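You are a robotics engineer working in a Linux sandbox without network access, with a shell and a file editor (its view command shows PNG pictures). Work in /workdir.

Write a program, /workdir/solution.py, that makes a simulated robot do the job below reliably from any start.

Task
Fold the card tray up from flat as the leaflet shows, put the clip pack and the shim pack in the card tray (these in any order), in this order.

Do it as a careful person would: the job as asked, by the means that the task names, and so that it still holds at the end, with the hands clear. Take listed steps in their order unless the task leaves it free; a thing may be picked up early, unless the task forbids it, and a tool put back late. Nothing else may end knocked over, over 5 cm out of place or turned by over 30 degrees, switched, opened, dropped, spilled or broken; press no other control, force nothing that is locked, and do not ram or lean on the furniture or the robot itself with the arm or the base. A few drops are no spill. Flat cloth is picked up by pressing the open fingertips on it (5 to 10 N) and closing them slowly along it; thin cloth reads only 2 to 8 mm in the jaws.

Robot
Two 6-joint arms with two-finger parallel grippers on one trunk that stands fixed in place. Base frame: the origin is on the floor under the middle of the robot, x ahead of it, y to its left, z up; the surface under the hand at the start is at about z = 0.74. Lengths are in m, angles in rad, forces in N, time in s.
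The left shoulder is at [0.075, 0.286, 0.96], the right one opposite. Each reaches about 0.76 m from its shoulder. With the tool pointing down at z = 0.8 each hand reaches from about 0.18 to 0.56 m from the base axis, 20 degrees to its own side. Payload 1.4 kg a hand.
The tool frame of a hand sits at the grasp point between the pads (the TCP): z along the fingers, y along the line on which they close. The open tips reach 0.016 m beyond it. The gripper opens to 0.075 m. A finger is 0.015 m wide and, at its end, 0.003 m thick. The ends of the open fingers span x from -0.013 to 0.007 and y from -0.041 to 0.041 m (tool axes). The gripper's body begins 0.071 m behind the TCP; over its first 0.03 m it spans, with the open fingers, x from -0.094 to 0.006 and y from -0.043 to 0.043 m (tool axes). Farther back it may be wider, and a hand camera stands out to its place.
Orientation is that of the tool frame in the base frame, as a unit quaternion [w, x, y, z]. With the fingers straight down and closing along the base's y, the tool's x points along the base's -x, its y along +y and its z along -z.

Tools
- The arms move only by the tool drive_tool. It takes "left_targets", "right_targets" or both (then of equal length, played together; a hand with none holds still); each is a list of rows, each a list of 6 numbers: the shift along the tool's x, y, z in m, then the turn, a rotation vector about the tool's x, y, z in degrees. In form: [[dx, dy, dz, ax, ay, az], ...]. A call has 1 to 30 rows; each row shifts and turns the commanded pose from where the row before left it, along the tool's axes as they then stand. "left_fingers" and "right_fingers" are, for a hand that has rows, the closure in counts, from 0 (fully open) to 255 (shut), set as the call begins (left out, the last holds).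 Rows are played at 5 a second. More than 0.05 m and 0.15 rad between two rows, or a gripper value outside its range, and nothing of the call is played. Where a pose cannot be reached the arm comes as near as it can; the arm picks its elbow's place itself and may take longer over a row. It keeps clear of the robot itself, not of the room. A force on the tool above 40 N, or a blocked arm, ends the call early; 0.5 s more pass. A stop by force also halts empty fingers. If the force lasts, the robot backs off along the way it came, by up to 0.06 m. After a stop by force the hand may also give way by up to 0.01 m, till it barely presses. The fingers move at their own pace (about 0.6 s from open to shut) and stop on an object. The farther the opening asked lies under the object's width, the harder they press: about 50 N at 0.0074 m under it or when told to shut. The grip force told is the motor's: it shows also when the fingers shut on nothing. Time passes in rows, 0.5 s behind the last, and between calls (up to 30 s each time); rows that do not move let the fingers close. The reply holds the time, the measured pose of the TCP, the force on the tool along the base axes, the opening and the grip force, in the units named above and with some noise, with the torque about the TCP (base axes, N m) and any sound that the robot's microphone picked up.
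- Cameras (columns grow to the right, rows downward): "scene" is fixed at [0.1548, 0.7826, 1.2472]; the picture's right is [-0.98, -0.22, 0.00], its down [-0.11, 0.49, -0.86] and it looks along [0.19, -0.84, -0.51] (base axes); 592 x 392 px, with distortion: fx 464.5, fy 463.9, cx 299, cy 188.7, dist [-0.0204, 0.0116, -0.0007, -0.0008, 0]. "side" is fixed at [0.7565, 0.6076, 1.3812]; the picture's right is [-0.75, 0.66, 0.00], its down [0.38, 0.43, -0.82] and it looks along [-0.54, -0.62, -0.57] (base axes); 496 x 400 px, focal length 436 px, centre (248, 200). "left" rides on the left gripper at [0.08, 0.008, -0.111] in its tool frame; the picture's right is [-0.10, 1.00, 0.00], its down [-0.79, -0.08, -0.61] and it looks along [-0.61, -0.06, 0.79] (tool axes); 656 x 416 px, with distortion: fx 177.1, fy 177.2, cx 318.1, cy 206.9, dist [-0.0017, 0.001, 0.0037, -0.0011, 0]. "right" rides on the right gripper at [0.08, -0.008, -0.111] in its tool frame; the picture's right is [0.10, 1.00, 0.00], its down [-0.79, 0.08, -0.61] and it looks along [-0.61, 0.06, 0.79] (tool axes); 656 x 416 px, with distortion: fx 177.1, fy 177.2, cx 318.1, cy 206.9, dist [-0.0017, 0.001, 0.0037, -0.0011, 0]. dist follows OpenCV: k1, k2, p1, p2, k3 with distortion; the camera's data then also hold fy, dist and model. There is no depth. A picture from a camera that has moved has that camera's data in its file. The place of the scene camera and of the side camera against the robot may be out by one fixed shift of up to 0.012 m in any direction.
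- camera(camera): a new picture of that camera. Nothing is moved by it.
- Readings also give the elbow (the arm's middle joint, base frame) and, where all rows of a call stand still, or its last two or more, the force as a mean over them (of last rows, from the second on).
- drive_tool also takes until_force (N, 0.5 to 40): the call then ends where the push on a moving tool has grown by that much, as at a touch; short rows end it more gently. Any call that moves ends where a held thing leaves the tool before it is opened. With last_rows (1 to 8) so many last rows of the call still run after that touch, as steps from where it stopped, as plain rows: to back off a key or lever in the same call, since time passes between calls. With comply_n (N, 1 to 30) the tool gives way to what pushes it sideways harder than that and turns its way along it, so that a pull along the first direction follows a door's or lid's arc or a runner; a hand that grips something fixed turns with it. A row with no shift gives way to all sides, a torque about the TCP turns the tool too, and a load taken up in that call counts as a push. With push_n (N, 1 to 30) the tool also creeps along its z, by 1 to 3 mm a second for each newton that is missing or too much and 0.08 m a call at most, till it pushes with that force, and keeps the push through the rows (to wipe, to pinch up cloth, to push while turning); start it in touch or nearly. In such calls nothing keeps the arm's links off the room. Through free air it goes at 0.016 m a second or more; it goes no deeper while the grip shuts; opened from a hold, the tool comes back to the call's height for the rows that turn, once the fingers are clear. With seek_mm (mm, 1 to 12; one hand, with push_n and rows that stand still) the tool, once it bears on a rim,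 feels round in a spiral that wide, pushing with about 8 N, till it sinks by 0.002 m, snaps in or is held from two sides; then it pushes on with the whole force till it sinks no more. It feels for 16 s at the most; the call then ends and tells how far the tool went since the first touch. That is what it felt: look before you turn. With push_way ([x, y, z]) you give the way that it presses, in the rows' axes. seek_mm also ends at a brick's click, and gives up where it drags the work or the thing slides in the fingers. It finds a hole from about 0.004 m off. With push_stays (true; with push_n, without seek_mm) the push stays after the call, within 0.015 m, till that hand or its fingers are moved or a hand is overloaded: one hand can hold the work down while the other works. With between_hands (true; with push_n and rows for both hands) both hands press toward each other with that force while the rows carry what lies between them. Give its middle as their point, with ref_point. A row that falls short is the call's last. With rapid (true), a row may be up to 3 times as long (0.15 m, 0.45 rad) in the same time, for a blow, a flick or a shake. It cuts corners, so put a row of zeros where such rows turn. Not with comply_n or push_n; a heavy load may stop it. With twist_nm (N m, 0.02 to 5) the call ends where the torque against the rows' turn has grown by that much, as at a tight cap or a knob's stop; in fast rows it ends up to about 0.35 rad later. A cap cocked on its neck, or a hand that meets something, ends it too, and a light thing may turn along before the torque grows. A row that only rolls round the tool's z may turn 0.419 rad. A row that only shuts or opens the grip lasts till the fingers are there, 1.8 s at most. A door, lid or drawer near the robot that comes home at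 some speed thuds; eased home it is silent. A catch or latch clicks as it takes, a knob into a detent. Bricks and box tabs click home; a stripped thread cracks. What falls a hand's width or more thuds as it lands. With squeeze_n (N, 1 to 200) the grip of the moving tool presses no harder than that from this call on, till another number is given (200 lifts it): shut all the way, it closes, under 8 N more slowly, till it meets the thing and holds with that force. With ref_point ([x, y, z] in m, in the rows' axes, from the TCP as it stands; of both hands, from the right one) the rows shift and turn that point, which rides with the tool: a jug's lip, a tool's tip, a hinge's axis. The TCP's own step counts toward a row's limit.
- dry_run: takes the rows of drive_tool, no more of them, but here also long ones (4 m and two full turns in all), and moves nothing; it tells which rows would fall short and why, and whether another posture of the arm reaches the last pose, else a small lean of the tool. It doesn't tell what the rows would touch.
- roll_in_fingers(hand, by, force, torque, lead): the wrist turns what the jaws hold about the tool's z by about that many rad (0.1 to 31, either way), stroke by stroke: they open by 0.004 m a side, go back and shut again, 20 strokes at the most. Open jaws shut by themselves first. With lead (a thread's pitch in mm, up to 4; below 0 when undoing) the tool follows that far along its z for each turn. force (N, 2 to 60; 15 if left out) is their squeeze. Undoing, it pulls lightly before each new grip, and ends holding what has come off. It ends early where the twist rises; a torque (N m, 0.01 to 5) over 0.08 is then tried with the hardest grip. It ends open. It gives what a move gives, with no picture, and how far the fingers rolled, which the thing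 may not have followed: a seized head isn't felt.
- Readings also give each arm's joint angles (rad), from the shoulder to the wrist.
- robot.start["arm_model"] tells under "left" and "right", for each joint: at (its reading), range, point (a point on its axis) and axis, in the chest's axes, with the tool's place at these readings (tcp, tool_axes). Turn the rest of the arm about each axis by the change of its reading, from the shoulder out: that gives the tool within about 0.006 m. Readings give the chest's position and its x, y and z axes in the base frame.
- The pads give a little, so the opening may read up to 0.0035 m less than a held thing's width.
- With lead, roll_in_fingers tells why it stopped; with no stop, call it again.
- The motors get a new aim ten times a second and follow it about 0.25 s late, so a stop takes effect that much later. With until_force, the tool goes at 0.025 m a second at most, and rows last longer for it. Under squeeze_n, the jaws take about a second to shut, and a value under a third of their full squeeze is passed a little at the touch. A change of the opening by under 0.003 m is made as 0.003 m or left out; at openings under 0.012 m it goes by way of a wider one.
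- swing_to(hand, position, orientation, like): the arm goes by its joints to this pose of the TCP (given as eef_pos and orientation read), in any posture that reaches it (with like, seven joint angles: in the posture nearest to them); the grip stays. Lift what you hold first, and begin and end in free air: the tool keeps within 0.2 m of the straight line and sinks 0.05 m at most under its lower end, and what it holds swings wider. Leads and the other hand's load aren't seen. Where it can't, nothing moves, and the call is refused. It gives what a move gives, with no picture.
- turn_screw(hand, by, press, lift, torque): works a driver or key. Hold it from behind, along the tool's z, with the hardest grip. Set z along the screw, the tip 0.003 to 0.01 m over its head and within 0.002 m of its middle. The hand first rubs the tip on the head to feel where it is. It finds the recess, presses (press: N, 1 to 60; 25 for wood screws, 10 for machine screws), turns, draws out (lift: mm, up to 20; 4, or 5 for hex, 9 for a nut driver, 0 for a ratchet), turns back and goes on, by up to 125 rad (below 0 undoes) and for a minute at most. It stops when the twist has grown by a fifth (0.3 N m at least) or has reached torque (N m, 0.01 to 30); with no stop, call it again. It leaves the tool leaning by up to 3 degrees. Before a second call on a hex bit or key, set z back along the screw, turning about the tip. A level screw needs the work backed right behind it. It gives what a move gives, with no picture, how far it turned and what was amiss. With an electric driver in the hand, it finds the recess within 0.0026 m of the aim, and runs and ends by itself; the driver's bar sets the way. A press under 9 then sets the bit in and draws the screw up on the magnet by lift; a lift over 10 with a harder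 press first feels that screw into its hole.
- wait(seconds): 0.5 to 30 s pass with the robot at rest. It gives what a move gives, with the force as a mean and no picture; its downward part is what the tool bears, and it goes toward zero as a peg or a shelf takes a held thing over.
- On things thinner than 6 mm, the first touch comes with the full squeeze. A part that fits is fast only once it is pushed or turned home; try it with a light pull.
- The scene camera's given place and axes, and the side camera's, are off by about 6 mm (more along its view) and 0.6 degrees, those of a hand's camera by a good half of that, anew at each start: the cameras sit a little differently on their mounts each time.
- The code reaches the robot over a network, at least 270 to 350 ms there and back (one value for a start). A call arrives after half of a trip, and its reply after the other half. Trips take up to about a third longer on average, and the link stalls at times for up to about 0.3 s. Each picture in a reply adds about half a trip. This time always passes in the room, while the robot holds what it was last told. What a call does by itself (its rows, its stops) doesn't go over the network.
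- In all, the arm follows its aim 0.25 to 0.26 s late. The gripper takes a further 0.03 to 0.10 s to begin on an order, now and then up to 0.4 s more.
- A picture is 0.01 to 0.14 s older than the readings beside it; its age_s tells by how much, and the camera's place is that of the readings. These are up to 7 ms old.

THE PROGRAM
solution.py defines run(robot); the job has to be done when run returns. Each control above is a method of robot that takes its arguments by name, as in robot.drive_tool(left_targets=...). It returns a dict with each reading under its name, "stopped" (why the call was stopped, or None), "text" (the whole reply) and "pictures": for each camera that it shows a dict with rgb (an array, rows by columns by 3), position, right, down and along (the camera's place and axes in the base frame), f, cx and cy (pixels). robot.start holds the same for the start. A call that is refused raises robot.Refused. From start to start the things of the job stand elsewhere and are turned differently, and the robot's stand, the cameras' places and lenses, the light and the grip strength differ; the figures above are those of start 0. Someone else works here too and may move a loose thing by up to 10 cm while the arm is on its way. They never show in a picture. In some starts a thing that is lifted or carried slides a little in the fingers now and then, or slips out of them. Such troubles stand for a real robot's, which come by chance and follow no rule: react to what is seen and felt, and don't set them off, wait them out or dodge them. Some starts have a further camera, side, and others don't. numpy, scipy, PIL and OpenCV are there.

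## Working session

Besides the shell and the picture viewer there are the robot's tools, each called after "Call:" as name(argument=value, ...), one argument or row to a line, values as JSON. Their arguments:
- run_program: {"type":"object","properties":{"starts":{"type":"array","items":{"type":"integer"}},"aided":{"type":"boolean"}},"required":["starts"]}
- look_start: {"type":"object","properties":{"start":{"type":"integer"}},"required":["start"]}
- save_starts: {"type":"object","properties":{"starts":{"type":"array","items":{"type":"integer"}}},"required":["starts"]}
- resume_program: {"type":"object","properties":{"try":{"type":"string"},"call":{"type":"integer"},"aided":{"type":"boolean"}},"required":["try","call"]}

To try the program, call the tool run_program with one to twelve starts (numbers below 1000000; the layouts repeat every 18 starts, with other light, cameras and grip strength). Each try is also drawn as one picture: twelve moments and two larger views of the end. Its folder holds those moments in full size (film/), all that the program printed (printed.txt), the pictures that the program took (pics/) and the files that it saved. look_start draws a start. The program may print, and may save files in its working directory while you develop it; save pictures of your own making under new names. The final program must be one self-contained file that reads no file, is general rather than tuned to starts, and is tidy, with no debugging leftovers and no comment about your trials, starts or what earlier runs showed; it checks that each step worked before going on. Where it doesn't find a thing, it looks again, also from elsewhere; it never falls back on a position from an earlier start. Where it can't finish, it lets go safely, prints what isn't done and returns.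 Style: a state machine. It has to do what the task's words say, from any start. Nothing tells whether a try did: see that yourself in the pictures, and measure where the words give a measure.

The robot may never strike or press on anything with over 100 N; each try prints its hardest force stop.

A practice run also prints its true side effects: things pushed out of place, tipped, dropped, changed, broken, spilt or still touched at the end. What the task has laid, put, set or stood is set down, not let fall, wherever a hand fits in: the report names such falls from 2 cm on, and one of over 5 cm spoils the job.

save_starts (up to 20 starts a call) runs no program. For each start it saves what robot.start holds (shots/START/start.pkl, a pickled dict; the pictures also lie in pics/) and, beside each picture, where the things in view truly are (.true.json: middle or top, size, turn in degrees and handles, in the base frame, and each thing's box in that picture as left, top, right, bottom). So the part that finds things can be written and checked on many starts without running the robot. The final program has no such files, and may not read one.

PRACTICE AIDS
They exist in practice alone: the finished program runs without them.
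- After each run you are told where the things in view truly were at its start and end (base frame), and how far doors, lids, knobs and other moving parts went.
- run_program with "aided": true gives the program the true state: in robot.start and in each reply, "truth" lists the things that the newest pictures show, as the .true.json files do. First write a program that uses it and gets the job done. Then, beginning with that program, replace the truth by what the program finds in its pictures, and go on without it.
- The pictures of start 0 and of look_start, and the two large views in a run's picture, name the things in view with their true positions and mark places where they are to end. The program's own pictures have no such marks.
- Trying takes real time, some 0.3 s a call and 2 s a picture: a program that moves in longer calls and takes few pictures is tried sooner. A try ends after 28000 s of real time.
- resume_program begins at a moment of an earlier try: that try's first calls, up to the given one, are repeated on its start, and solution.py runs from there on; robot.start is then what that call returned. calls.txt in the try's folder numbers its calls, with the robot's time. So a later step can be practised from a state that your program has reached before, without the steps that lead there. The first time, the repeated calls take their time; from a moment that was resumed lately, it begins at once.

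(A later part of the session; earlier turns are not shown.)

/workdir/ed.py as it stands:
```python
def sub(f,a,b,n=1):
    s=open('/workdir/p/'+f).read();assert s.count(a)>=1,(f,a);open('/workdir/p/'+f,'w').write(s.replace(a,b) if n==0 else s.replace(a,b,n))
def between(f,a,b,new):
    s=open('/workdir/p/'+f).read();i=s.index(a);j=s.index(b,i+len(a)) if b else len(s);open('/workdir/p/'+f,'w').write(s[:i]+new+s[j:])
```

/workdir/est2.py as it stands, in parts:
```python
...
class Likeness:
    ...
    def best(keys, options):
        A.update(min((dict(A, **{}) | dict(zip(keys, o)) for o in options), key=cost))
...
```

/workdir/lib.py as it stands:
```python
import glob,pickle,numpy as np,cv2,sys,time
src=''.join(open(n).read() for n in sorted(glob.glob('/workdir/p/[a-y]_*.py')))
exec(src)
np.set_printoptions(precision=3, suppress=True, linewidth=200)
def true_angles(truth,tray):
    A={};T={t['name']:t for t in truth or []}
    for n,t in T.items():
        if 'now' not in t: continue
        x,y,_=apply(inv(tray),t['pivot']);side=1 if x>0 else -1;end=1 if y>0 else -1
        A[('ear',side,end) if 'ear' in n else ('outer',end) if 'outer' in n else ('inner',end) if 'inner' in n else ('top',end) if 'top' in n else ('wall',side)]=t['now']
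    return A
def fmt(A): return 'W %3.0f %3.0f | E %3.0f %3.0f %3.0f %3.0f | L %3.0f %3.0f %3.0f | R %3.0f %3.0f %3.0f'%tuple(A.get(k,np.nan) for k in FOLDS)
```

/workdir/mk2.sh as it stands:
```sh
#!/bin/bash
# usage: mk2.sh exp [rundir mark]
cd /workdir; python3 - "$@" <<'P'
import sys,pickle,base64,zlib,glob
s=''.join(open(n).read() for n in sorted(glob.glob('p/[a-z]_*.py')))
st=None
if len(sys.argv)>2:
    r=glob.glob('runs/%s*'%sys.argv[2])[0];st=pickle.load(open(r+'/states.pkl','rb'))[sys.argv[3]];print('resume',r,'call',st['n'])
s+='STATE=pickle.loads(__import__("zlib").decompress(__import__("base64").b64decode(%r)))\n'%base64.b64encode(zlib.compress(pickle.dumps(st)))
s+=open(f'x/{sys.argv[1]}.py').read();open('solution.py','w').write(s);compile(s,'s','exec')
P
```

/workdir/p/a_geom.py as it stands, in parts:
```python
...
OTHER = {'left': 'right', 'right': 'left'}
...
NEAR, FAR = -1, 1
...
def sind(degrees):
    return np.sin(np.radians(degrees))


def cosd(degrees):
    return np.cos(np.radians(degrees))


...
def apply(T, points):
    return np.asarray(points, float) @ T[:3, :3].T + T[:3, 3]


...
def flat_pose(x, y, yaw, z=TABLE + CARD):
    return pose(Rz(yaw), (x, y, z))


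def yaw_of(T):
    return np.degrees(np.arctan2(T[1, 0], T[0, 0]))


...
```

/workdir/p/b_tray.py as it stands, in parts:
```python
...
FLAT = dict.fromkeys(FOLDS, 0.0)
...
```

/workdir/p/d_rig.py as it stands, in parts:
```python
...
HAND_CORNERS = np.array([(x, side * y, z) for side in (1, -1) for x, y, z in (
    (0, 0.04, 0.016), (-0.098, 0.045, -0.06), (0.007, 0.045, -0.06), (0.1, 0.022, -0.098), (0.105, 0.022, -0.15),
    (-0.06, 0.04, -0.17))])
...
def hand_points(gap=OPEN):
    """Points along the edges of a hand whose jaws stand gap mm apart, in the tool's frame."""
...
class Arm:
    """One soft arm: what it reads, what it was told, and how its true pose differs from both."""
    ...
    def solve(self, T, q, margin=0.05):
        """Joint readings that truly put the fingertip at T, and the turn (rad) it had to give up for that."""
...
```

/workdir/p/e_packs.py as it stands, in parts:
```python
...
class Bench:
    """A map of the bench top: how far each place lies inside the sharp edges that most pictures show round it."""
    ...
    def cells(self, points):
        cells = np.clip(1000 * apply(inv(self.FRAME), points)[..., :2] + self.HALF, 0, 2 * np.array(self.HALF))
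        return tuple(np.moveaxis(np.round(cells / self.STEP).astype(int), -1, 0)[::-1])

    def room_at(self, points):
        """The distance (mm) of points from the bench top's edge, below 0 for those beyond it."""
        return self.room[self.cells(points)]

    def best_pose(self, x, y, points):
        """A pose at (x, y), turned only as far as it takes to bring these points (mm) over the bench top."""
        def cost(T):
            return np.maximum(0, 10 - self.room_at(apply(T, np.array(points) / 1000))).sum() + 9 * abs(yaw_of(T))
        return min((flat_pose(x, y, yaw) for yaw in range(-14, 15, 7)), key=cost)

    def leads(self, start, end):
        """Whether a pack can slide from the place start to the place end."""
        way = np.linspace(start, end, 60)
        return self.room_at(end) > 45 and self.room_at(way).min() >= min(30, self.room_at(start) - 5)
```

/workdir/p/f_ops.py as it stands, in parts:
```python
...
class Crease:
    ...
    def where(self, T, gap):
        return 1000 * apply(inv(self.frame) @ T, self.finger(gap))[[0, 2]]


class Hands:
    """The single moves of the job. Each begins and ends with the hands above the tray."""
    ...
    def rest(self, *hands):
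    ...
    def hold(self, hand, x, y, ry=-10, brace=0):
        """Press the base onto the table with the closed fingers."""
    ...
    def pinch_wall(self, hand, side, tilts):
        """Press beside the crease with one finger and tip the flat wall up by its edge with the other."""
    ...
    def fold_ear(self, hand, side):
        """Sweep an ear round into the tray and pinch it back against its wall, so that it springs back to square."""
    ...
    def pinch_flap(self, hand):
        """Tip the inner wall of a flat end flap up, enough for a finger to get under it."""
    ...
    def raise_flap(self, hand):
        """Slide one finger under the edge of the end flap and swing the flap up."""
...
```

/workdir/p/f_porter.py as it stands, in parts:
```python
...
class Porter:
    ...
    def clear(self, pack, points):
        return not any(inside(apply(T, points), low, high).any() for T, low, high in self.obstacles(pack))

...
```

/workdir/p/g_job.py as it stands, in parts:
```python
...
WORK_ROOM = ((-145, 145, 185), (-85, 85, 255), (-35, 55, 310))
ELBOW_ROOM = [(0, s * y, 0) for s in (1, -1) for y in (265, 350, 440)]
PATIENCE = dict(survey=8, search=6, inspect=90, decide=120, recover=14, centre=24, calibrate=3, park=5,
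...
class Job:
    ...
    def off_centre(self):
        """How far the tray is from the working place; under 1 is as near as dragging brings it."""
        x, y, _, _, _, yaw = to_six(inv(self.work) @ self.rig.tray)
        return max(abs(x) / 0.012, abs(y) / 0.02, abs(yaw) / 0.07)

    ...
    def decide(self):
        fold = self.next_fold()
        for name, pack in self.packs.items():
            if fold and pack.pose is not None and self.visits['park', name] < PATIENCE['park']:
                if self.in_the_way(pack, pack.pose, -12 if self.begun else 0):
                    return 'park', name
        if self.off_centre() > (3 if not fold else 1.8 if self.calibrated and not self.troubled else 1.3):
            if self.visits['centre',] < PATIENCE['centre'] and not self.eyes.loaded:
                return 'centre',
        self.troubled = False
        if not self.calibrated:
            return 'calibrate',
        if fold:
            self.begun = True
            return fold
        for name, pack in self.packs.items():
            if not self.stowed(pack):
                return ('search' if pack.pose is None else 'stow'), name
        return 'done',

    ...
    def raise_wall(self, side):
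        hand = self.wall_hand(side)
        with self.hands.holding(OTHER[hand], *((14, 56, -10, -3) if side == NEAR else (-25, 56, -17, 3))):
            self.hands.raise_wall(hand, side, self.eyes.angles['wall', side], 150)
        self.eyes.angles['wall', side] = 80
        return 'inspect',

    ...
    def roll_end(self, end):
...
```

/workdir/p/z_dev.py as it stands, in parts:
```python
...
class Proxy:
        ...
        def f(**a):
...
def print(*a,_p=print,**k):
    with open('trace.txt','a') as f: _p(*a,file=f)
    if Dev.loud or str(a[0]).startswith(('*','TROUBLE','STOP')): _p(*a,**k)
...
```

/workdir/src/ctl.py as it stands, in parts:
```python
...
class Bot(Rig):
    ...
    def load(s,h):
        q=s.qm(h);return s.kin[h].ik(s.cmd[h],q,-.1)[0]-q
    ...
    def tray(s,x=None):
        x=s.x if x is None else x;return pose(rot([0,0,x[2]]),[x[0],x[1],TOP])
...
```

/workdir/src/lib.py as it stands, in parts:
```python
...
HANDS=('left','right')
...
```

Call:
resume_program(
  try="075_start23",
  call=98,
  aided=true,
)

```text
start 23: the program ran to its end; ended at 1144 s after 420 calls; force stops 0; side effects: none; picture: runs/076_start23/film.png
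truly, at the start (base frame, m): card tray middle [0.267, 0.202, 0.741], turned -54.0 degrees; clip pack middle [0.105, 0.507, 0.753], turned -159.0 degrees; card tray inside top [0.27, 0.204, 0.743], turned -54.0 degrees; shim pack middle [0.394, -0.097, 0.751], turned -63.0 degrees; card tray right front ear middle [0.267, 0.036, 0.741], turned to 0.0 degrees (shut 90.0, open 0.0); card tray right outer wall middle [0.348, 0.088, 0.741], turned to 0.0 degrees (shut 90.0, open 0.0); card tray right wall top middle [0.369, 0.06, 0.741], turned to 0.0 degrees (shut 90.0, open 0.0); card tray right inner wall middle [0.389, 0.032, 0.741], turned to 0.0 degrees (shut 90.0, open 0.0); card tray front wall middle [0.187, 0.144, 0.741], turned to 0.0 degrees (shut 90.0, open 0.0); card tray right back ear middle [0.424, 0.149, 0.741], turned to 0.0 degrees (shut 90.0, open 0.0); card tray left inner wall middle [0.144, 0.372, 0.741], turned to 0.0 degrees (shut 90.0, open 0.0); card tray back wall middle [0.346, 0.259, 0.741], turned to 0.0 degrees (shut 90.0, open 0.0); card tray left wall top middle [0.164, 0.344, 0.741], turned to 0.0 degrees (shut 90.0, open 0.0); card tray left front ear middle [0.109, 0.255, 0.741], turned to 0.0 degrees (shut 90.0, open 0.0); card tray left back ear middle [0.266, 0.368, 0.741], turned to 0.0 degrees (shut 90.0, open 0.0); card tray left outer wall middle [0.185, 0.315, 0.741], turned to 0.0 degrees (shut 90.0, open 0.0)
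truly, at the end (base frame, m): card tray middle [0.392, 0.066, 0.741], turned -74.0 degrees; clip pack middle [0.105, 0.507, 0.753], turned -159.0 degrees; card tray inside top [0.396, 0.067, 0.743], turned -74.0 degrees; shim pack middle [0.557, -0.287, 0.751], turned -90.0 degrees; card tray left inner wall middle [0.334, 0.267, 0.742], turned to -0.0 degrees (shut 90.0, open 0.0); card tray left wall top middle [0.344, 0.234, 0.742], turned to 0.1 degrees (shut 90.0, open 0.0); card tray left front ear middle [0.32, 0.162, 0.777], turned to 76.9 degrees (shut 90.0, open 0.0); card tray left back ear middle [0.405, 0.187, 0.778], turned to 76.1 degrees (shut 90.0, open 0.0); card tray left outer wall middle [0.353, 0.201, 0.742], turned to 0.1 degrees (shut 90.0, open 0.0); leaflet middle [0.468, 0.488, 0.873], turned -39.0 degrees; card tray right front ear middle [0.354, -0.084, 0.77], turned to -12.5 degrees (shut 90.0, open 0.0); card tray right inner wall middle [0.45, -0.135, 0.742], turned to -0.0 degrees (shut 90.0, open 0.0); card tray front wall middle [0.323, 0.046, 0.773], turned to 79.5 degrees (shut 90.0, open 0.0); card tray right wall top middle [0.44, -0.102, 0.742], turned to 0.1 degrees (shut 90.0, open 0.0); card tray back wall middle [0.463, 0.087, 0.772], turned to 75.9 degrees (shut 90.0, open 0.0); card tray right outer wall middle [0.431, -0.068, 0.742], turned to 0.1 degrees (shut 90.0, open 0.0)
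truly, parts that move: card tray right front ear turns from 90 (shut) to 0 (open) degrees: 0 at the start, -27.9 to 0 on the way, -12.5 at the end; card tray right outer wall turns from 90 (shut) to 0 (open) degrees: 0 at the start, 0 to 0.1 on the way, 0.1 at the end; card tray right wall top turns from 90 (shut) to 0 (open) degrees: 0 at the start, 0 to 0.1 on the way, 0.1 at the end; card tray right inner wall turns from 90 (shut) to 0 (open) degrees: 0 at the start, 0 to 0 on the way, -0 at the end; card tray front wall turns from 90 (shut) to 0 (open) degrees: 0 at the start, 0 to 147.1 on the way, 79.5 at the end; card tray right back ear turns from 90 (shut) to 0 (open) degrees: 0 at the start, -18.2 to 0 on the way, -5.8 at the end; card tray left inner wall turns from 90 (shut) to 0 (open) degrees: 0 at the start, 0 to 0 on the way, -0 at the end; card tray back wall turns from 90 (shut) to 0 (open) degrees: 0 at the start, 0 to 143.1 on the way, 75.9 at the end
TROUBLE fold ears: the right hand cannot reach
TROUBLE fold ears: the right hand cannot reach
TROUBLE fold ears: the right hand cannot reach
TROUBLE fold ears: the right hand cannot reach
TROUBLE fold ears: the right hand cannot reach
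* Not done: the tray is not folded; the clip pack is not in the tray; the shim pack is not in the tray.
```

```bash
cd /workdir; cat > feas.py <<'P'
from lib import *
import lib
lib.say=lambda *a,**k:None;lib.mark=lambda *a:None
st=pickle.load(open('shots/0/start.pkl','rb'))
class R: start=st
REC=[]
_plan=Arm.plan
def plan(s,path,push=None):
    aim=s.aim;worst=0
    for T in path[::2]+path[-1:]:
        aim,turn=s.solve(T,aim);worst=max(worst,turn);REC.append((s.hand,T,aim,turn,CUR[0]))
    s.goal,s.aim,s.q=path[-1],aim,aim
    return path
Arm.plan=plan;Arm.learn_lag=lambda s:None
CUR=['']
class FR(Rig):
    def play(s,paths,options):
        for h in paths: s.arms[h].gap=60
    def wait(s,t): pass
class FE:
    angles=dict(FLAT)
    def look(s,*a): return True
def go(x,y,yaw,only=None):
    rig=FR(R);rig.tray=flat_pose(x,y,yaw);H=Hands(rig,FE());REC.clear();H.rest(*HANDS)
    def do(name,f):
        if only and not any(o in name for o in only): return
        CUR[0]=name;f();CUR[0]='rest';H.rest(*HANDS)
    for side,n in((NEAR,'N'),(FAR,'F')):
        hand='left' if (y if side==FAR else y-.012*yaw)>=0 else 'right'
        do('pinch'+n,lambda:H.pinch_wall(hand,side,(14,28,42)))
        do('holdW'+n,lambda:H.hold(OTHER[hand],*((14, 56, -10, -3) if side == NEAR else (-25, 56, -17, 3))))
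        do('raise'+n,lambda:H.raise_wall(hand,side,27,150))
    for h in HANDS:
        do('earF'+h[0],lambda:H.fold_ear(h,FAR));do('earN'+h[0],lambda:H.fold_ear(h,NEAR))
        do('pflap'+h[0],lambda:H.pinch_flap(h));do('rflap'+h[0],lambda:H.raise_flap(h))
        def roll(): H.hold(OTHER[h],-15,60);rig.clicks=0;H.roll_end(h,False)
        do('roll'+h[0],roll)
    bad={}
    for hand,T,q,turn,name in REC:
        if turn>.03: bad[name+':'+hand[0]]=max(bad.get(name+':'+hand[0],0),turn)
    return bad
def leaflet_gap():
    a,b=np.array([.589,.293,.74]),np.array([.253,.569,.74]);u=(b-a)/np.linalg.norm(b-a);back=np.array([u[1],-u[0],0]);n=-back*cosd(40)+np.array([0,0,sind(40)]);best={}
    for hand,T,q,turn,name in REC:
        P=np.vstack([apply(T,hand_points(60)),apply(T,HAND_CORNERS)]);d=((P-a)@n).min();best[name]=min(best.get(name,9),d)
    return sorted((round(1000*v),k) for k,v in best.items())[:2]
if __name__=='__main__':
    for a in sys.argv[1:]:
        x,y,yaw=map(float,a.split(','));t=time.time();b=go(x/1000,y/1000,yaw);print(a,' '.join('%s=%.2f'%i for i in b.items()),leaflet_gap(),flush=True)
P
time python3 feas.py 392,66,16 390,60,0 410,60,0 410,-20,0 390,-20,0
```

```text
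392,66,16 pinchN:r=0.04 earNl:l=0.08 earFr:r=0.11 [(45, 'earFl'), (50, 'rolll')]
390,60,0  [(16, 'rolll'), (21, 'rflapl')]
410,60,0  [(7, 'rolll'), (11, 'rflapl')]
410,-20,0  [(54, 'rolll'), (58, 'rflapl')]
390,-20,0  [(64, 'rolll'), (68, 'rflapl')]
real	0m15.155s
user	0m14.584s
sys	0m0.240s
```

```bash
cd /workdir; for yaw in 0 8 16; do A=""; for x in 370 390 410 430; do for y in -40 0 30 60 90; do A="$A $x,$y,$yaw"; done; done; python3 feas.py $A > /tmp/f$yaw.txt & if [ $yaw = 8 ]; then wait; fi; done; wait; cat /tmp/f0.txt /tmp/f8.txt /tmp/f16.txt | sed -E "s/\[\(([0-9-]+), '([a-zA-Z]+)'.*/| \1 \2/"
```

```text
370,-40,0  | 85 rolll
370,0,0  | 62 rolll
370,30,0  | 44 rolll
370,60,0  | 26 rolll
370,90,0  | 8 rolll
390,-40,0  | 76 rolll
390,0,0  | 52 rolll
390,30,0  | 34 rolll
390,60,0  | 16 rolll
390,90,0  | -1 rolll
410,-40,0  | 66 rolll
410,0,0  | 42 rolll
410,30,0  | 24 rolll
410,60,0  | 7 rolll
410,90,0  | -11 rolll
430,-40,0  | 56 rolll
430,0,0  | 32 rolll
430,30,0  | 15 rolll
430,60,0  | -3 rolll
430,90,0  | -21 rolll
370,-40,8  | 102 earFl
370,0,8  | 78 earFl
370,30,8 earNl:l=0.04 | 61 earFl
370,60,8 earNl:l=0.05 | 43 earFl
370,90,8  | 25 earFl
390,-40,8  | 92 earFl
390,0,8  | 69 earFl
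390,30,8  | 51 earFl
390,60,8  | 33 earFl
390,90,8  | 15 earFl
410,-40,8  | 83 earFl
410,0,8  | 59 earFl
410,30,8  | 41 earFl
410,60,8  | 23 earFl
410,90,8 earFr:r=0.05 | 6 earFl
430,-40,8 earFr:r=0.19 | 73 earFl
430,0,8 earFr:r=0.07 | 49 earFl
430,30,8 earFr:r=0.08 | 31 earFl
430,60,8 pinchN:r=0.03 earFr:r=0.10 | 14 earFl
430,90,8 pinchN:r=0.05 rolll:r=0.07 earFr:r=0.11 | -4 earFl
370,-40,16 rflapr:r=0.03 | 118 earFl
370,0,16  | 94 earFl
370,30,16 earNl:l=0.10 | 77 earFl
370,60,16 earNl:l=0.15 earFr:r=0.03 | 59 earFl
370,90,16 earNl:l=0.16 earFr:r=0.06 | 41 earFl
390,-40,16 earFr:r=0.07 rflapr:r=0.07 rollr:r=0.07 | 108 earFl
390,0,16 earFr:r=0.12 | 85 earFl
390,30,16 earNl:l=0.04 earFr:r=0.29 | 67 earFl
390,60,16 pinchN:r=0.03 earNl:l=0.08 earFr:r=0.10 | 49 earFl
390,90,16 pinchN:r=0.05 earNl:l=0.09 earFr:r=0.12 | 31 earFl
410,-40,16 pinchN:r=0.05 earFr:r=inf rflapr:r=0.11 rollr:r=0.11 | 99 earFl
410,0,16 pinchN:r=0.06 earFr:r=inf rflapr:r=0.06 rollr:r=0.06 | 75 earFl
410,30,16 pinchN:r=0.07 earFr:r=0.15 | 57 earFl
410,60,16 pinchN:r=0.08 rolll:r=0.03 earFr:r=0.17 | 39 earFl
410,90,16 pinchN:r=0.10 rolll:r=0.09 earFr:r=0.19 | 22 earFl
430,-40,16 pinchN:r=0.10 pinchF:r=0.06 raiseF:r=0.06 earFr:r=inf rflapr:r=0.16 rest:r=0.07 rollr:r=0.16 | 89 earFl
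430,0,16 pinchN:r=0.11 earFr:r=inf rflapr:r=0.11 rollr:r=0.11 | 65 earFl
430,30,16 pinchN:r=0.12 rolll:r=0.05 earFr:r=0.22 rflapr:r=0.07 rollr:r=0.08 | 47 earFl
430,60,16 pinchN:r=0.14 rolll:r=0.10 earFr:r=0.24 rflapr:r=0.05 rollr:r=0.05 | 30 earFl
430,90,16 pinchN:r=0.15 rolll:r=0.15 rest:r=0.04 earFr:r=0.26 rollr:r=0.05 | 12 earFl
```

```bash
cd /workdir; cat tb1.py; python3 - <<'P'
from ed import *
between('e_packs.py','    def best_pose(self','    def leads(self','''    def least_room(self, T, points):
        return self.room_at(apply(T, np.array(points) / 1000)).min()

    def best_pose(self, x, y, points):
        """A pose near (x, y), shifted and turned only as far as it takes to give these points (mm) room."""
        def cost(T):
            return max(0, 45 - self.least_room(T, points)) + abs(yaw_of(T)) + 100 * abs(T[1, 3] - y)
        return min((flat_pose(x, side, yaw) for side in np.r_[y, np.arange(-0.02, 0.065, 0.01)] for yaw in (0, 7, -7)),
                   key=cost)

''')
sub('g_job.py','''ELBOW_ROOM = [(0, s * y, 0) for s in (1, -1) for y in (265, 350, 440)]''','''# Points round the tray that have to lie over free bench top: for the fingertips, and for the hands behind them.
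ELBOW_ROOM = [(x, s * y, 0) for s in (1, -1) for x, y in ((-10, 265), (90, 330))]''')
sub('g_job.py','''        if self.off_centre() > (3 if not fold else 1.8 if self.calibrated and not self.troubled else 1.3):
''','''        roomy = self.porter.bench.least_room(self.rig.tray, ELBOW_ROOM) > 25
        if self.off_centre() > (3 if not fold else 1.8 if self.calibrated and roomy and not self.troubled else 1.1):
''')
P
ls runs | grep -E '^07[1-5]' | tr '\n' ' '
```

```text
from lib import *
ims=[]
ROOM=np.array([(x,s*y,0) for s in (1,-1) for x,y in ((0,265),(0,350),(0,440),(140,90),(-140,90))])/1000
for r in sys.argv[1:]:
    r=glob.glob('runs/'+r)[0]
    d=pickle.load(open(f'{r}/log.pkl','rb'));V=[]
    for e in [e for e in d['log'] if e['kind']=='cam' and e['name'] in HANDS][:6]:
        v=View(e['c'])
        if e.get('seen') is not None and np.linalg.norm(e['seen'][:3,3])<.55 and not (r.endswith('2_start5') and e['name']=='right'): v.pose=e['tray']@inv(e['after']);tray=e['tray']
        V.append(v)
    B=Bench(V,tray);P=grid(*B.HALF,B.STEP);acc=0;w=1e-6
    for v in V:
        im,c=v.sample(inv(v.pose)@B.FRAME,P,v.lens['rgb'][...,::-1].astype(np.float32),v.clear);c=(c/np.linalg.norm(apply(B.FRAME,P)-v.pose[:3,3],axis=-1)**4)[...,None];acc=acc+im*c;w=w+c
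    im=(acc/w).astype(np.uint8);im[B.room<=0,2]=255;im[B.room>45,0]//=2
    x,y,_=tray[:3,3]
    W=min((flat_pose(np.clip(x-.07,.39,.41),np.clip(y,-.02,.06),a) for a in (0,7,-7,14,-14)),key=lambda W:np.maximum(0,10-B.room_at(apply(W,ROOM))).sum()+4*abs(yaw_of(W)))
    print(r,[int(np.maximum(0,10-B.room_at(apply(flat_pose(*W[:2,3],a),ROOM))).sum()) for a in (-14,-7,0,7,14)],yaw_of(W))
    im[B.cells(apply(W,ROOM))]=0
    im=cv2.resize(np.ascontiguousarray(im.transpose(1,0,2)[::-1,::-1]),None,fx=1.4,fy=1.4);cv2.putText(im,r[5:],(3,15),0,.5,(0,0,0),1);ims.append(im)
ims+=[ims[0]*0]*(-len(ims)%3)
cv2.imwrite('v/a.png',np.vstack([np.hstack(ims[i:i+3]) for i in range(0,len(ims),3)]))
071_start10 071_start2 071_start8 071_start9 072_start1 072_start13 072_start3 072_start5 073_start0 073_start19 073_start21 073_start31 074_start19 075_start11 075_start14 075_start15 075_start22 075_start23 075_start7 
```

```bash
cd /workdir; cat > tb3.py <<'P'
from lib import *
ims=[]
for r in sys.argv[1:]:
    S=pickle.load(open(f'runs/{r}/states.pkl','rb'));s=list(S.values())[1];B=Bench.__new__(Bench);B.room=s['bench']['d']['room'];tray=s['rig']['tray'];x,y,_=tray[:3,3]
    W=B.best_pose(np.clip(x - 0.07, 0.39, 0.41), np.clip(y, -0.02, 0.06), ELBOW_ROOM)
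    print(r,W[:2,3],yaw_of(W),B.least_room(W,ELBOW_ROOM))
    im=np.dstack([np.where(B.room>0,200,60)]*3).astype(np.uint8);im[B.room>45,0]=255;im[B.cells(apply(W,np.array(ELBOW_ROOM)/1000))]=(0,0,255)
    im=np.ascontiguousarray(im.transpose(1,0,2)[::-1,::-1]);cv2.putText(im,r,(3,155),0,.5,(0,0,255),1);ims.append(im)
ims+=[ims[0]*0]*(-len(ims)%4)
cv2.imwrite('v/a.png',np.vstack([np.hstack(ims[i:i+4]) for i in range(0,len(ims),4)]))
P
python3 tb3.py 073_start0 073_start19 073_start21 073_start31 075_start11 075_start14 075_start15 075_start22 075_start23 075_start7
```

```text
073_start0 [ 0.39 -0.02] 0.0 134.85854
073_start19 [0.41 0.06] 0.0 66.218
073_start21 [0.39 0.06] 0.0 162.35
073_start31 [0.41  0.032] 0.0 62.075
075_start11 [0.39 0.06] 0.0 135.94699
075_start14 [0.41 0.02] 0.0 43.7825
075_start15 [ 0.39 -0.02] 0.0 132.6115
075_start22 [ 0.39 -0.02] 0.0 126.57251
075_start23 [0.39 0.01] 7.0 -9.55
075_start7 [ 0.39 -0.02] 0.0 101.0825
```

View /workdir/v/a.png

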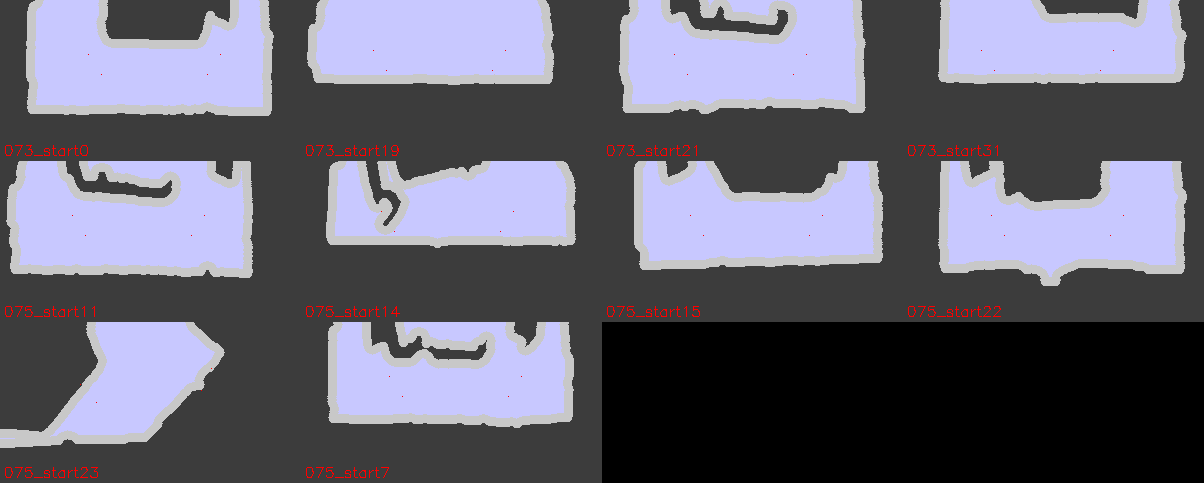

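```bash
cd /workdir; sed -i 's/((-10, 265), (90, 330))/((-10, 265), (70, 290))/' p/g_job.py; python3 tb3.py 075_start14 075_start23 072_start5; ./mk2.sh all
```

```text
075_start14 [0.41 0.06] 0.0 28.65
075_start23 [0.39 0.05] 7.0 4.775
072_start5 [0.39 0.06] 0.0 0.0
```

Call:
run_program(
  starts=[41,6,12,16,17],
  aided=true,
)

```text
start 41: the program ran to its end; ended at 2616 s after 1187 calls; force stops 0; side effects: none; picture: runs/077_start41/film.png
truly, at the start (base frame, m): card tray middle [0.267, 0.202, 0.741], turned -54.0 degrees; clip pack middle [0.105, 0.507, 0.753], turned -159.0 degrees; card tray inside top [0.27, 0.204, 0.743], turned -54.0 degrees; shim pack middle [0.394, -0.097, 0.751], turned -63.0 degrees; card tray right front ear middle [0.267, 0.036, 0.741], turned to 0.0 degrees (shut 90.0, open 0.0); card tray right outer wall middle [0.348, 0.088, 0.741], turned to 0.0 degrees (shut 90.0, open 0.0); card tray right wall top middle [0.369, 0.06, 0.741], turned to 0.0 degrees (shut 90.0, open 0.0); card tray front wall middle [0.187, 0.144, 0.741], turned to 0.0 degrees (shut 90.0, open 0.0); card tray right inner wall middle [0.389, 0.032, 0.741], turned to 0.0 degrees (shut 90.0, open 0.0); card tray right back ear middle [0.424, 0.149, 0.741], turned to 0.0 degrees (shut 90.0, open 0.0); card tray back wall middle [0.346, 0.259, 0.741], turned to 0.0 degrees (shut 90.0, open 0.0); card tray left inner wall middle [0.144, 0.372, 0.741], turned to 0.0 degrees (shut 90.0, open 0.0); card tray left front ear middle [0.109, 0.255, 0.741], turned to 0.0 degrees (shut 90.0, open 0.0); card tray left outer wall middle [0.185, 0.315, 0.741], turned to 0.0 degrees (shut 90.0, open 0.0); card tray left wall top middle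 [0.164, 0.344, 0.741], turned to 0.0 degrees (shut 90.0, open 0.0); card tray left back ear middle [0.266, 0.368, 0.741], turned to 0.0 degrees (shut 90.0, open 0.0)
truly, at the end (base frame, m): card tray middle [0.388, 0.093, 0.741], turned -91.0 degrees; clip pack middle [0.105, 0.507, 0.753], turned -159.0 degrees; card tray inside top [0.392, 0.093, 0.743], turned -91.0 degrees; shim pack middle [0.544, -0.25, 0.751], turned -85.0 degrees; card tray left wall top middle [0.39, 0.198, 0.805], turned to 86.6 degrees (shut 90.0, open 0.0); card tray left outer wall middle [0.39, 0.201, 0.773], turned to 89.6 degrees (shut 90.0, open 0.0); card tray left inner wall middle [0.39, 0.194, 0.774], turned to 92.8 degrees (shut 90.0, open 0.0); card tray left back ear middle [0.427, 0.197, 0.772], turned to 89.6 degrees (shut 90.0, open 0.0); card tray right inner wall middle [0.385, -0.111, 0.76], turned to 10.1 degrees (shut 90.0, open 0.0); card tray front wall middle [0.32, 0.094, 0.773], turned to 87.8 degrees (shut 90.0, open 0.0); leaflet middle [0.481, 0.501, 0.873], turned -39.0 degrees; card tray right wall top middle [0.385, -0.082, 0.743], turned to 21.8 degrees (shut 90.0, open 0.0); card tray back wall middle [0.455, 0.092, 0.773], turned to 89.5 degrees (shut 90.0, open 0.0); card tray right front ear middle [0.345, -0.026, 0.773], turned to 61.0 degrees (shut 90.0, open 0.0); card tray right outer wall middle [0.386, -0.047, 0.742], turned to 0.0 degrees (shut 90.0, open 0.0); card tray right back ear middle [0.424, -0.019, 0.772], turned to 77.9 degrees (shut 90.0, open 0.0)
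truly, parts that move: card tray right front ear turns from 90 (shut) to 0 (open) degrees: 0 at the start, -16.2 to 139.7 on the way, 61 at the end; card tray right outer wall turns from 90 (shut) to 0 (open) degrees: 0 at the start, -0.1 to 2.3 on the way, 0 at the end; card tray right wall top turns from 90 (shut) to 0 (open) degrees: 0 at the start, 0 to 21.8 on the way, 21.8 at the end; card tray front wall turns from 90 (shut) to 0 (open) degrees: 0 at the start, 0 to 142.3 on the way, 87.8 at the end; card tray right inner wall turns from 90 (shut) to 0 (open) degrees: 0 at the start, -0.2 to 25.5 on the way, 10.1 at the end; card tray right back ear turns from 90 (shut) to 0 (open) degrees: 0 at the start, -20 to 140.7 on the way, 77.9 at the end; card tray back wall turns from 90 (shut) to 0 (open) degrees: 0 at the start, 0 to 143.8 on the way, 89.5 at the end; card tray left inner wall turns from 90 (shut) to 0 (open) degrees: 0 at the start, -0.3 to 111 on the way, 92.8 at the end
STOP 430 stopped in row 5 (left hand): the arm was blocked; the commanded pose is now the measured one
TROUBLE lift flap: stopped in row 5 (left hand): the arm was blocked; the commanded pose is now the measured one
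STOP 476 stopped in row 6 (left hand): the arm was blocked; the commanded pose is now the measured one
TROUBLE lift flap: stopped in row 6 (left hand): the arm was blocked; the commanded pose is now the measured one
* Not done: the tray is not folded; the clip pack is not in the tray; the shim pack is not in the tray.

start 6: the program ran to its end; ended at 1303 s after 592 calls; force stops 0; side effects: none; picture: runs/077_start6/film.png
truly, at the start (base frame, m): card tray middle [0.438, -0.08, 0.741], turned -90.0 degrees; clip pack middle [0.43, 0.351, 0.753], turned -19.0 degrees; card tray inside top [0.442, -0.08, 0.743], turned -90.0 degrees; shim pack middle [0.593, -0.368, 0.751], turned -32.0 degrees; card tray right front ear middle [0.34, -0.214, 0.741], turned to 0.0 degrees (shut 90.0, open 0.0); card tray front wall middle [0.34, -0.079, 0.741], turned to 0.0 degrees (shut 90.0, open 0.0); card tray right outer wall middle [0.437, -0.22, 0.741], turned to 0.0 degrees (shut 90.0, open 0.0); card tray right wall top middle [0.437, -0.255, 0.741], turned to 0.0 degrees (shut 90.0, open 0.0); card tray right inner wall middle [0.437, -0.289, 0.741], turned to 0.0 degrees (shut 90.0, open 0.0); card tray left front ear middle [0.342, 0.056, 0.741], turned to 0.0 degrees (shut 90.0, open 0.0); card tray right back ear middle [0.534, -0.215, 0.741], turned to 0.0 degrees (shut 90.0, open 0.0); card tray back wall middle [0.536, -0.08, 0.741], turned to 0.0 degrees (shut 90.0, open 0.0); card tray left outer wall middle [0.439, 0.06, 0.741], turned to 0.0 degrees (shut 90.0, open 0.0); card tray left wall top middle [0.439, 0.095, 0.741], turned to 0.0 degrees (shut 90.0, open 0.0); card tray left inner wall middle [0.439, 0.129, 0.741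], turned to 0.0 degrees (shut 90.0, open 0.0); card tray left back ear middle [0.535, 0.054, 0.741], turned to 0.0 degrees (shut 90.0, open 0.0)
truly, at the end (base frame, m): card tray middle [0.392, 0.053, 0.741], turned -80.0 degrees; clip pack middle [0.372, 0.095, 0.756], turned -80.0 degrees; card tray inside top [0.396, 0.054, 0.743], turned -80.0 degrees; shim pack middle [0.387, 0.009, 0.754], turned -80.0 degrees; card tray left wall top middle [0.374, 0.156, 0.805], turned to 80.8 degrees (shut 90.0, open 0.0); card tray left outer wall middle [0.373, 0.16, 0.773], turned to 89.6 degrees (shut 90.0, open 0.0); card tray left front ear middle [0.338, 0.15, 0.771], turned to 89.6 degrees (shut 90.0, open 0.0); card tray left inner wall middle [0.374, 0.153, 0.774], turned to 98.5 degrees (shut 90.0, open 0.0); card tray left back ear middle [0.41, 0.163, 0.772], turned to 89.6 degrees (shut 90.0, open 0.0); card tray right front ear middle [0.375, -0.057, 0.771], turned to 89.6 degrees (shut 90.0, open 0.0); card tray right wall top middle [0.41, -0.051, 0.805], turned to 81.0 degrees (shut 90.0, open 0.0); card tray front wall middle [0.327, 0.041, 0.773], turned to 90.7 degrees (shut 90.0, open 0.0); card tray right outer wall middle [0.411, -0.054, 0.773], turned to 89.6 degrees (shut 90.0, open 0.0); card tray back wall middle [0.458, 0.064, 0.773], turned to 89.9 degrees (shut 90.0, open 0.0); card tray right inner wall middle [0.41, -0.047, 0.774], turned to 98.3 degrees (shut 90.0, open 0.0); card tray right back ear middle [0.447, -0.044, 0.772], turned to 89.6 degrees (shut 90.0, open 0.0)
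truly, parts that move: card tray right front ear turns from 90 (shut) to 0 (open) degrees: 0 at the start, -14.2 to 142.9 on the way, 89.6 at the end; card tray front wall turns from 90 (shut) to 0 (open) degrees: 0 at the start, 0 to 141.7 on the way, 90.7 at the end; card tray right outer wall turns from 90 (shut) to 0 (open) degrees: 0 at the start, -0.1 to 90.4 on the way, 89.6 at the end; card tray right wall top turns from 90 (shut) to 0 (open) degrees: 0 at the start, 0 to 99.6 on the way, 81 at the end; card tray right inner wall turns from 90 (shut) to 0 (open) degrees: 0 at the start, -0.1 to 112.9 on the way, 98.3 at the end; card tray left front ear turns from 90 (shut) to 0 (open) degrees: 0 at the start, -14.2 to 139.6 on the way, 89.6 at the end; card tray right back ear turns from 90 (shut) to 0 (open) degrees: 0 at the start, -16.8 to 137.2 on the way, 89.6 at the end; card tray back wall turns from 90 (shut) to 0 (open) degrees: 0 at the start, 0 to 142.5 on the way, 89.9 at the end
* The tray is folded and both packs are in it.

start 12: the program ran to its end; ended at 1216 s after 553 calls; force stops 0; side effects: none; picture: runs/077_start12/film.png
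truly, at the start (base frame, m): card tray middle [0.527, -0.094, 0.741], turned -77.0 degrees; clip pack middle [0.539, 0.294, 0.753], turned 172.0 degrees; card tray inside top [0.531, -0.093, 0.743], turned -77.0 degrees; shim pack middle [0.591, -0.376, 0.751], turned -54.0 degrees; card tray right front ear middle [0.464, -0.247, 0.741], turned to 0.0 degrees (shut 90.0, open 0.0); card tray right inner wall middle [0.575, -0.297, 0.742], turned to 0.0 degrees (shut 90.0, open 0.0); card tray left inner wall middle [0.479, 0.11, 0.741], turned to 0.0 degrees (shut 90.0, open 0.0)
truly, at the end (base frame, m): card tray middle [0.419, -0.018, 0.741], turned -91.0 degrees; clip pack middle [0.41, 0.024, 0.756], turned 89.0 degrees; card tray inside top [0.423, -0.018, 0.743], turned -91.0 degrees; shim pack middle [0.401, -0.062, 0.754], turned -89.0 degrees; card tray right wall top middle [0.417, -0.124, 0.805], turned to 81.3 degrees (shut 90.0, open 0.0); card tray right front ear middle [0.381, -0.123, 0.771], turned to 89.6 degrees (shut 90.0, open 0.0); card tray right outer wall middle [0.417, -0.127, 0.773], turned to 89.6 degrees (shut 90.0, open 0.0); card tray right inner wall middle [0.417, -0.12, 0.774], turned to 98.0 degrees (shut 90.0, open 0.0); card tray right back ear middle [0.454, -0.124, 0.772], turned to 89.6 degrees (shut 90.0, open 0.0); card tray left wall top middle [0.42, 0.087, 0.805], turned to 80.2 degrees (shut 90.0, open 0.0); card tray left front ear middle [0.384, 0.087, 0.771], turned to 89.6 degrees (shut 90.0, open 0.0); card tray left outer wall middle [0.42, 0.09, 0.773], turned to 89.6 degrees (shut 90.0, open 0.0); card tray left inner wall middle [0.42, 0.083, 0.775], turned to 99.1 degrees (shut 90.0, open 0.0); card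 tray left back ear middle [0.456, 0.086, 0.772], turned to 89.6 degrees (shut 90.0, open 0.0); card tray front wall middle [0.352, -0.018, 0.773], turned to 90.7 degrees (shut 90.0, open 0.0); card tray back wall middle [0.485, -0.019, 0.773], turned to 90.3 degrees (shut 90.0, open 0.0)
truly, parts that move: card tray right front ear turns from 90 (shut) to 0 (open) degrees: 0 at the start, -11.8 to 156.4 on the way, 89.6 at the end; card tray right inner wall turns from 90 (shut) to 0 (open) degrees: 0 at the start, -0.1 to 105.4 on the way, 98 at the end; card tray left inner wall turns from 90 (shut) to 0 (open) degrees: 0 at the start, -0.2 to 109.7 on the way, 99.1 at the end; card tray front wall turns from 90 (shut) to 0 (open) degrees: 0 at the start, 0 to 140.5 on the way, 90.7 at the end; card tray left front ear turns from 90 (shut) to 0 (open) degrees: 0 at the start, -11.8 to 147.3 on the way, 89.6 at the end; card tray left wall top turns from 90 (shut) to 0 (open) degrees: 0 at the start, 0 to 98.6 on the way, 80.2 at the end; card tray left outer wall turns from 90 (shut) to 0 (open) degrees: -0 at the start, -0.1 to 94.3 on the way, 89.6 at the end; card tray right outer wall turns from 90 (shut) to 0 (open) degrees: 0 at the start, -0.1 to 90.4 on the way, 89.6 at the end
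* The tray is folded and both packs are in it.

start 16: the program ran to its end; ended at 1228 s after 543 calls; force stops 0; side effects: none; picture: runs/077_start16/film.png
truly, at the start (base frame, m): card tray middle [0.491, -0.005, 0.741], turned -88.0 degrees; clip pack middle [0.378, 0.345, 0.753], turned -70.0 degrees; card tray inside top [0.495, -0.005, 0.743], turned -88.0 degrees; shim pack middle [0.518, -0.352, 0.751], turned 29.0 degrees; card tray right front ear middle [0.398, -0.142, 0.741], turned to 0.0 degrees (shut 90.0, open 0.0); card tray front wall middle [0.393, -0.007, 0.741], turned to 0.0 degrees (shut 90.0, open 0.0); card tray left front ear middle [0.391, 0.127, 0.741], turned to 0.0 degrees (shut 90.0, open 0.0); card tray right outer wall middle [0.495, -0.145, 0.741], turned to 0.0 degrees (shut 90.0, open 0.0); card tray right wall top middle [0.496, -0.18, 0.741], turned to 0.0 degrees (shut 90.0, open 0.0); card tray right inner wall middle [0.497, -0.214, 0.741], turned to 0.0 degrees (shut 90.0, open 0.0); card tray left outer wall middle [0.487, 0.135, 0.741], turned to 0.0 degrees (shut 90.0, open 0.0); card tray left wall top middle [0.486, 0.17, 0.741], turned to 0.0 degrees (shut 90.0, open 0.0); card tray left inner wall middle [0.485, 0.204, 0.741], turned to 0.0 degrees (shut 90.0, open 0.0); card tray right back ear middle [0.591, -0.137, 0.741], turned to 0.0 degrees (shut 90.0, open 0.0); card tray back wall middle [0.589, -0.002, 0.741], turned to 0.0 degrees (shut 90.0, open 0.0); card tray left back ear middle [0.584, 0.133, 0.741], turned to 0.0 degrees (shut 90.0, open 0.0)
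truly, at the end (base frame, m): card tray middle [0.416, -0.008, 0.741], turned -93.0 degrees; clip pack middle [0.41, 0.033, 0.756], turned -93.0 degrees; card tray inside top [0.42, -0.008, 0.743], turned -93.0 degrees; shim pack middle [0.4, -0.048, 0.754], turned 87.0 degrees; card tray right wall top middle [0.41, -0.113, 0.805], turned to 81.1 degrees (shut 90.0, open 0.0); card tray right front ear middle [0.373, -0.111, 0.771], turned to 89.6 degrees (shut 90.0, open 0.0); card tray right outer wall middle [0.409, -0.116, 0.773], turned to 89.6 degrees (shut 90.0, open 0.0); card tray right inner wall middle [0.41, -0.109, 0.774], turned to 98.2 degrees (shut 90.0, open 0.0); card tray right back ear middle [0.446, -0.115, 0.772], turned to 89.6 degrees (shut 90.0, open 0.0); card tray left wall top middle [0.422, 0.097, 0.805], turned to 80.5 degrees (shut 90.0, open 0.0); card tray left front ear middle [0.386, 0.099, 0.771], turned to 89.6 degrees (shut 90.0, open 0.0); card tray left outer wall middle [0.422, 0.1, 0.773], turned to 89.6 degrees (shut 90.0, open 0.0); card tray left inner wall middle [0.422, 0.093, 0.774], turned to 98.7 degrees (shut 90.0, open 0.0); card tray left back ear middle [0.458, 0.095, 0.772], turned to 89.6 degrees (shut 90.0, open 0.0); card tray front wall middle [0.35, -0.004, 0.773], turned to 90.8 degrees (shut 90.0, open 0.0); card tray back wall middle [0.482, -0.012, 0.773], turned to 90.0 degrees (shut 90.0, open 0.0)
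truly, parts that move: card tray right front ear turns from 90 (shut) to 0 (open) degrees: 0 at the start, -14.9 to 144.9 on the way, 89.6 at the end; card tray front wall turns from 90 (shut) to 0 (open) degrees: 0 at the start, 0 to 142 on the way, 90.8 at the end; card tray left front ear turns from 90 (shut) to 0 (open) degrees: 0 at the start, -14.9 to 145.6 on the way, 89.6 at the end; card tray right outer wall turns from 90 (shut) to 0 (open) degrees: 0 at the start, -0.1 to 90.4 on the way, 89.6 at the end; card tray right wall top turns from 90 (shut) to 0 (open) degrees: 0 at the start, 0 to 99.8 on the way, 81.1 at the end; card tray right inner wall turns from 90 (shut) to 0 (open) degrees: 0 at the start, -0.1 to 109.9 on the way, 98.2 at the end; card tray left outer wall turns from 90 (shut) to 0 (open) degrees: 0 at the start, -0.1 to 95.3 on the way, 89.6 at the end; card tray left wall top turns from 90 (shut) to 0 (open) degrees: 0 at the start, 0 to 99.3 on the way, 80.5 at the end
* The tray is folded and both packs are in it.

start 17: the program ran to its end; ended at 1273 s after 588 calls; force stops 0; side effects: none; picture: runs/077_start17/film.png
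truly, at the start (base frame, m): card tray middle [0.455, 0.109, 0.741], turned 45.0 degrees; clip pack middle [0.395, 0.403, 0.753], turned 80.0 degrees; card tray inside top [0.452, 0.112, 0.743], turned 45.0 degrees; shim pack middle [0.593, -0.208, 0.751], turned 134.0 degrees; card tray left inner wall middle [0.308, -0.04, 0.741], turned to 0.0 degrees (shut 90.0, open 0.0); card tray left wall top middle [0.332, -0.015, 0.741], turned to 0.0 degrees (shut 90.0, open 0.0); card tray left outer wall middle [0.357, 0.01, 0.741], turned to 0.0 degrees (shut 90.0, open 0.0); card tray left front ear middle [0.429, -0.055, 0.741], turned to 0.0 degrees (shut 90.0, open 0.0); card tray left back ear middle [0.291, 0.081, 0.741], turned to 0.0 degrees (shut 90.0, open 0.0); card tray back wall middle [0.385, 0.178, 0.741], turned to 0.0 degrees (shut 90.0, open 0.0); card tray right back ear middle [0.481, 0.273, 0.741], turned to 0.0 degrees (shut 90.0, open 0.0); card tray front wall middle [0.525, 0.04, 0.741], turned to 0.0 degrees (shut 90.0, open 0.0); card tray right outer wall middle [0.553, 0.209, 0.741], turned to 0.0 degrees (shut 90.0, open 0.0); card tray right wall top middle [0.578, 0.234, 0.741], turned to 0.0 degrees (shut 90.0, open 0.0); card tray right inner wall middle [0.602, 0.258, 0.741], turned to 0.0 degrees (shut 90.0, open 0.0); card tray right front ear middle [0.619, 0.137, 0.741], turned to 0.0 degrees (shut 90.0, open 0.0)
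truly, at the end (base frame, m): card tray middle [0.4, 0.067, 0.741], turned 91.0 degrees; clip pack middle [0.388, 0.107, 0.756], turned 90.0 degrees; card tray inside top [0.396, 0.067, 0.743], turned 91.0 degrees; shim pack middle [0.384, 0.021, 0.754], turned 91.0 degrees; card tray right wall top middle [0.398, 0.172, 0.805], turned to 80.2 degrees (shut 90.0, open 0.0); card tray right back ear middle [0.362, 0.172, 0.771], turned to 89.6 degrees (shut 90.0, open 0.0); card tray right outer wall middle [0.398, 0.175, 0.773], turned to 89.6 degrees (shut 90.0, open 0.0); card tray right inner wall middle [0.398, 0.168, 0.775], turned to 99.1 degrees (shut 90.0, open 0.0); card tray right front ear middle [0.435, 0.173, 0.772], turned to 89.6 degrees (shut 90.0, open 0.0); card tray back wall middle [0.334, 0.066, 0.773], turned to 90.6 degrees (shut 90.0, open 0.0); card tray left wall top middle [0.401, -0.038, 0.805], turned to 80.3 degrees (shut 90.0, open 0.0); card tray left back ear middle [0.365, -0.039, 0.771], turned to 89.6 degrees (shut 90.0, open 0.0); card tray left outer wall middle [0.401, -0.041, 0.773], turned to 89.6 degrees (shut 90.0, open 0.0); card tray front wall middle [0.467, 0.068, 0.773], turned to 89.6 degrees (shut 90.0, open 0.0); card tray left inner wall middle [0.401, -0.034, 0.775], turned to 99.0 degrees (shut 90.0, open 0.0); card tray left front ear middle [0.438, -0.038, 0.772], turned to 89.6 degrees (shut 90.0, open 0.0)
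truly, parts that move: card tray left inner wall turns from 90 (shut) to 0 (open) degrees: 0 at the start, -0.2 to 112.3 on the way, 99 at the end; card tray left wall top turns from 90 (shut) to 0 (open) degrees: 0 at the start, 0 to 99.5 on the way, 80.3 at the end; card tray left outer wall turns from 90 (shut) to 0 (open) degrees: 0 at the start, -0.1 to 90.4 on the way, 89.6 at the end; card tray left front ear turns from 90 (shut) to 0 (open) degrees: 0 at the start, -10.4 to 142.3 on the way, 89.6 at the end; card tray left back ear turns from 90 (shut) to 0 (open) degrees: 0 at the start, -12 to 146.6 on the way, 89.6 at the end; card tray back wall turns from 90 (shut) to 0 (open) degrees: 0 at the start, 0 to 140.6 on the way, 90.6 at the end; card tray right back ear turns from 90 (shut) to 0 (open) degrees: 0 at the start, -12 to 145 on the way, 89.6 at the end; card tray front wall turns from 90 (shut) to 0 (open) degrees: 0 at the start, 0 to 139.8 on the way, 89.6 at the end
* The tray is folded and both packs are in it.
```

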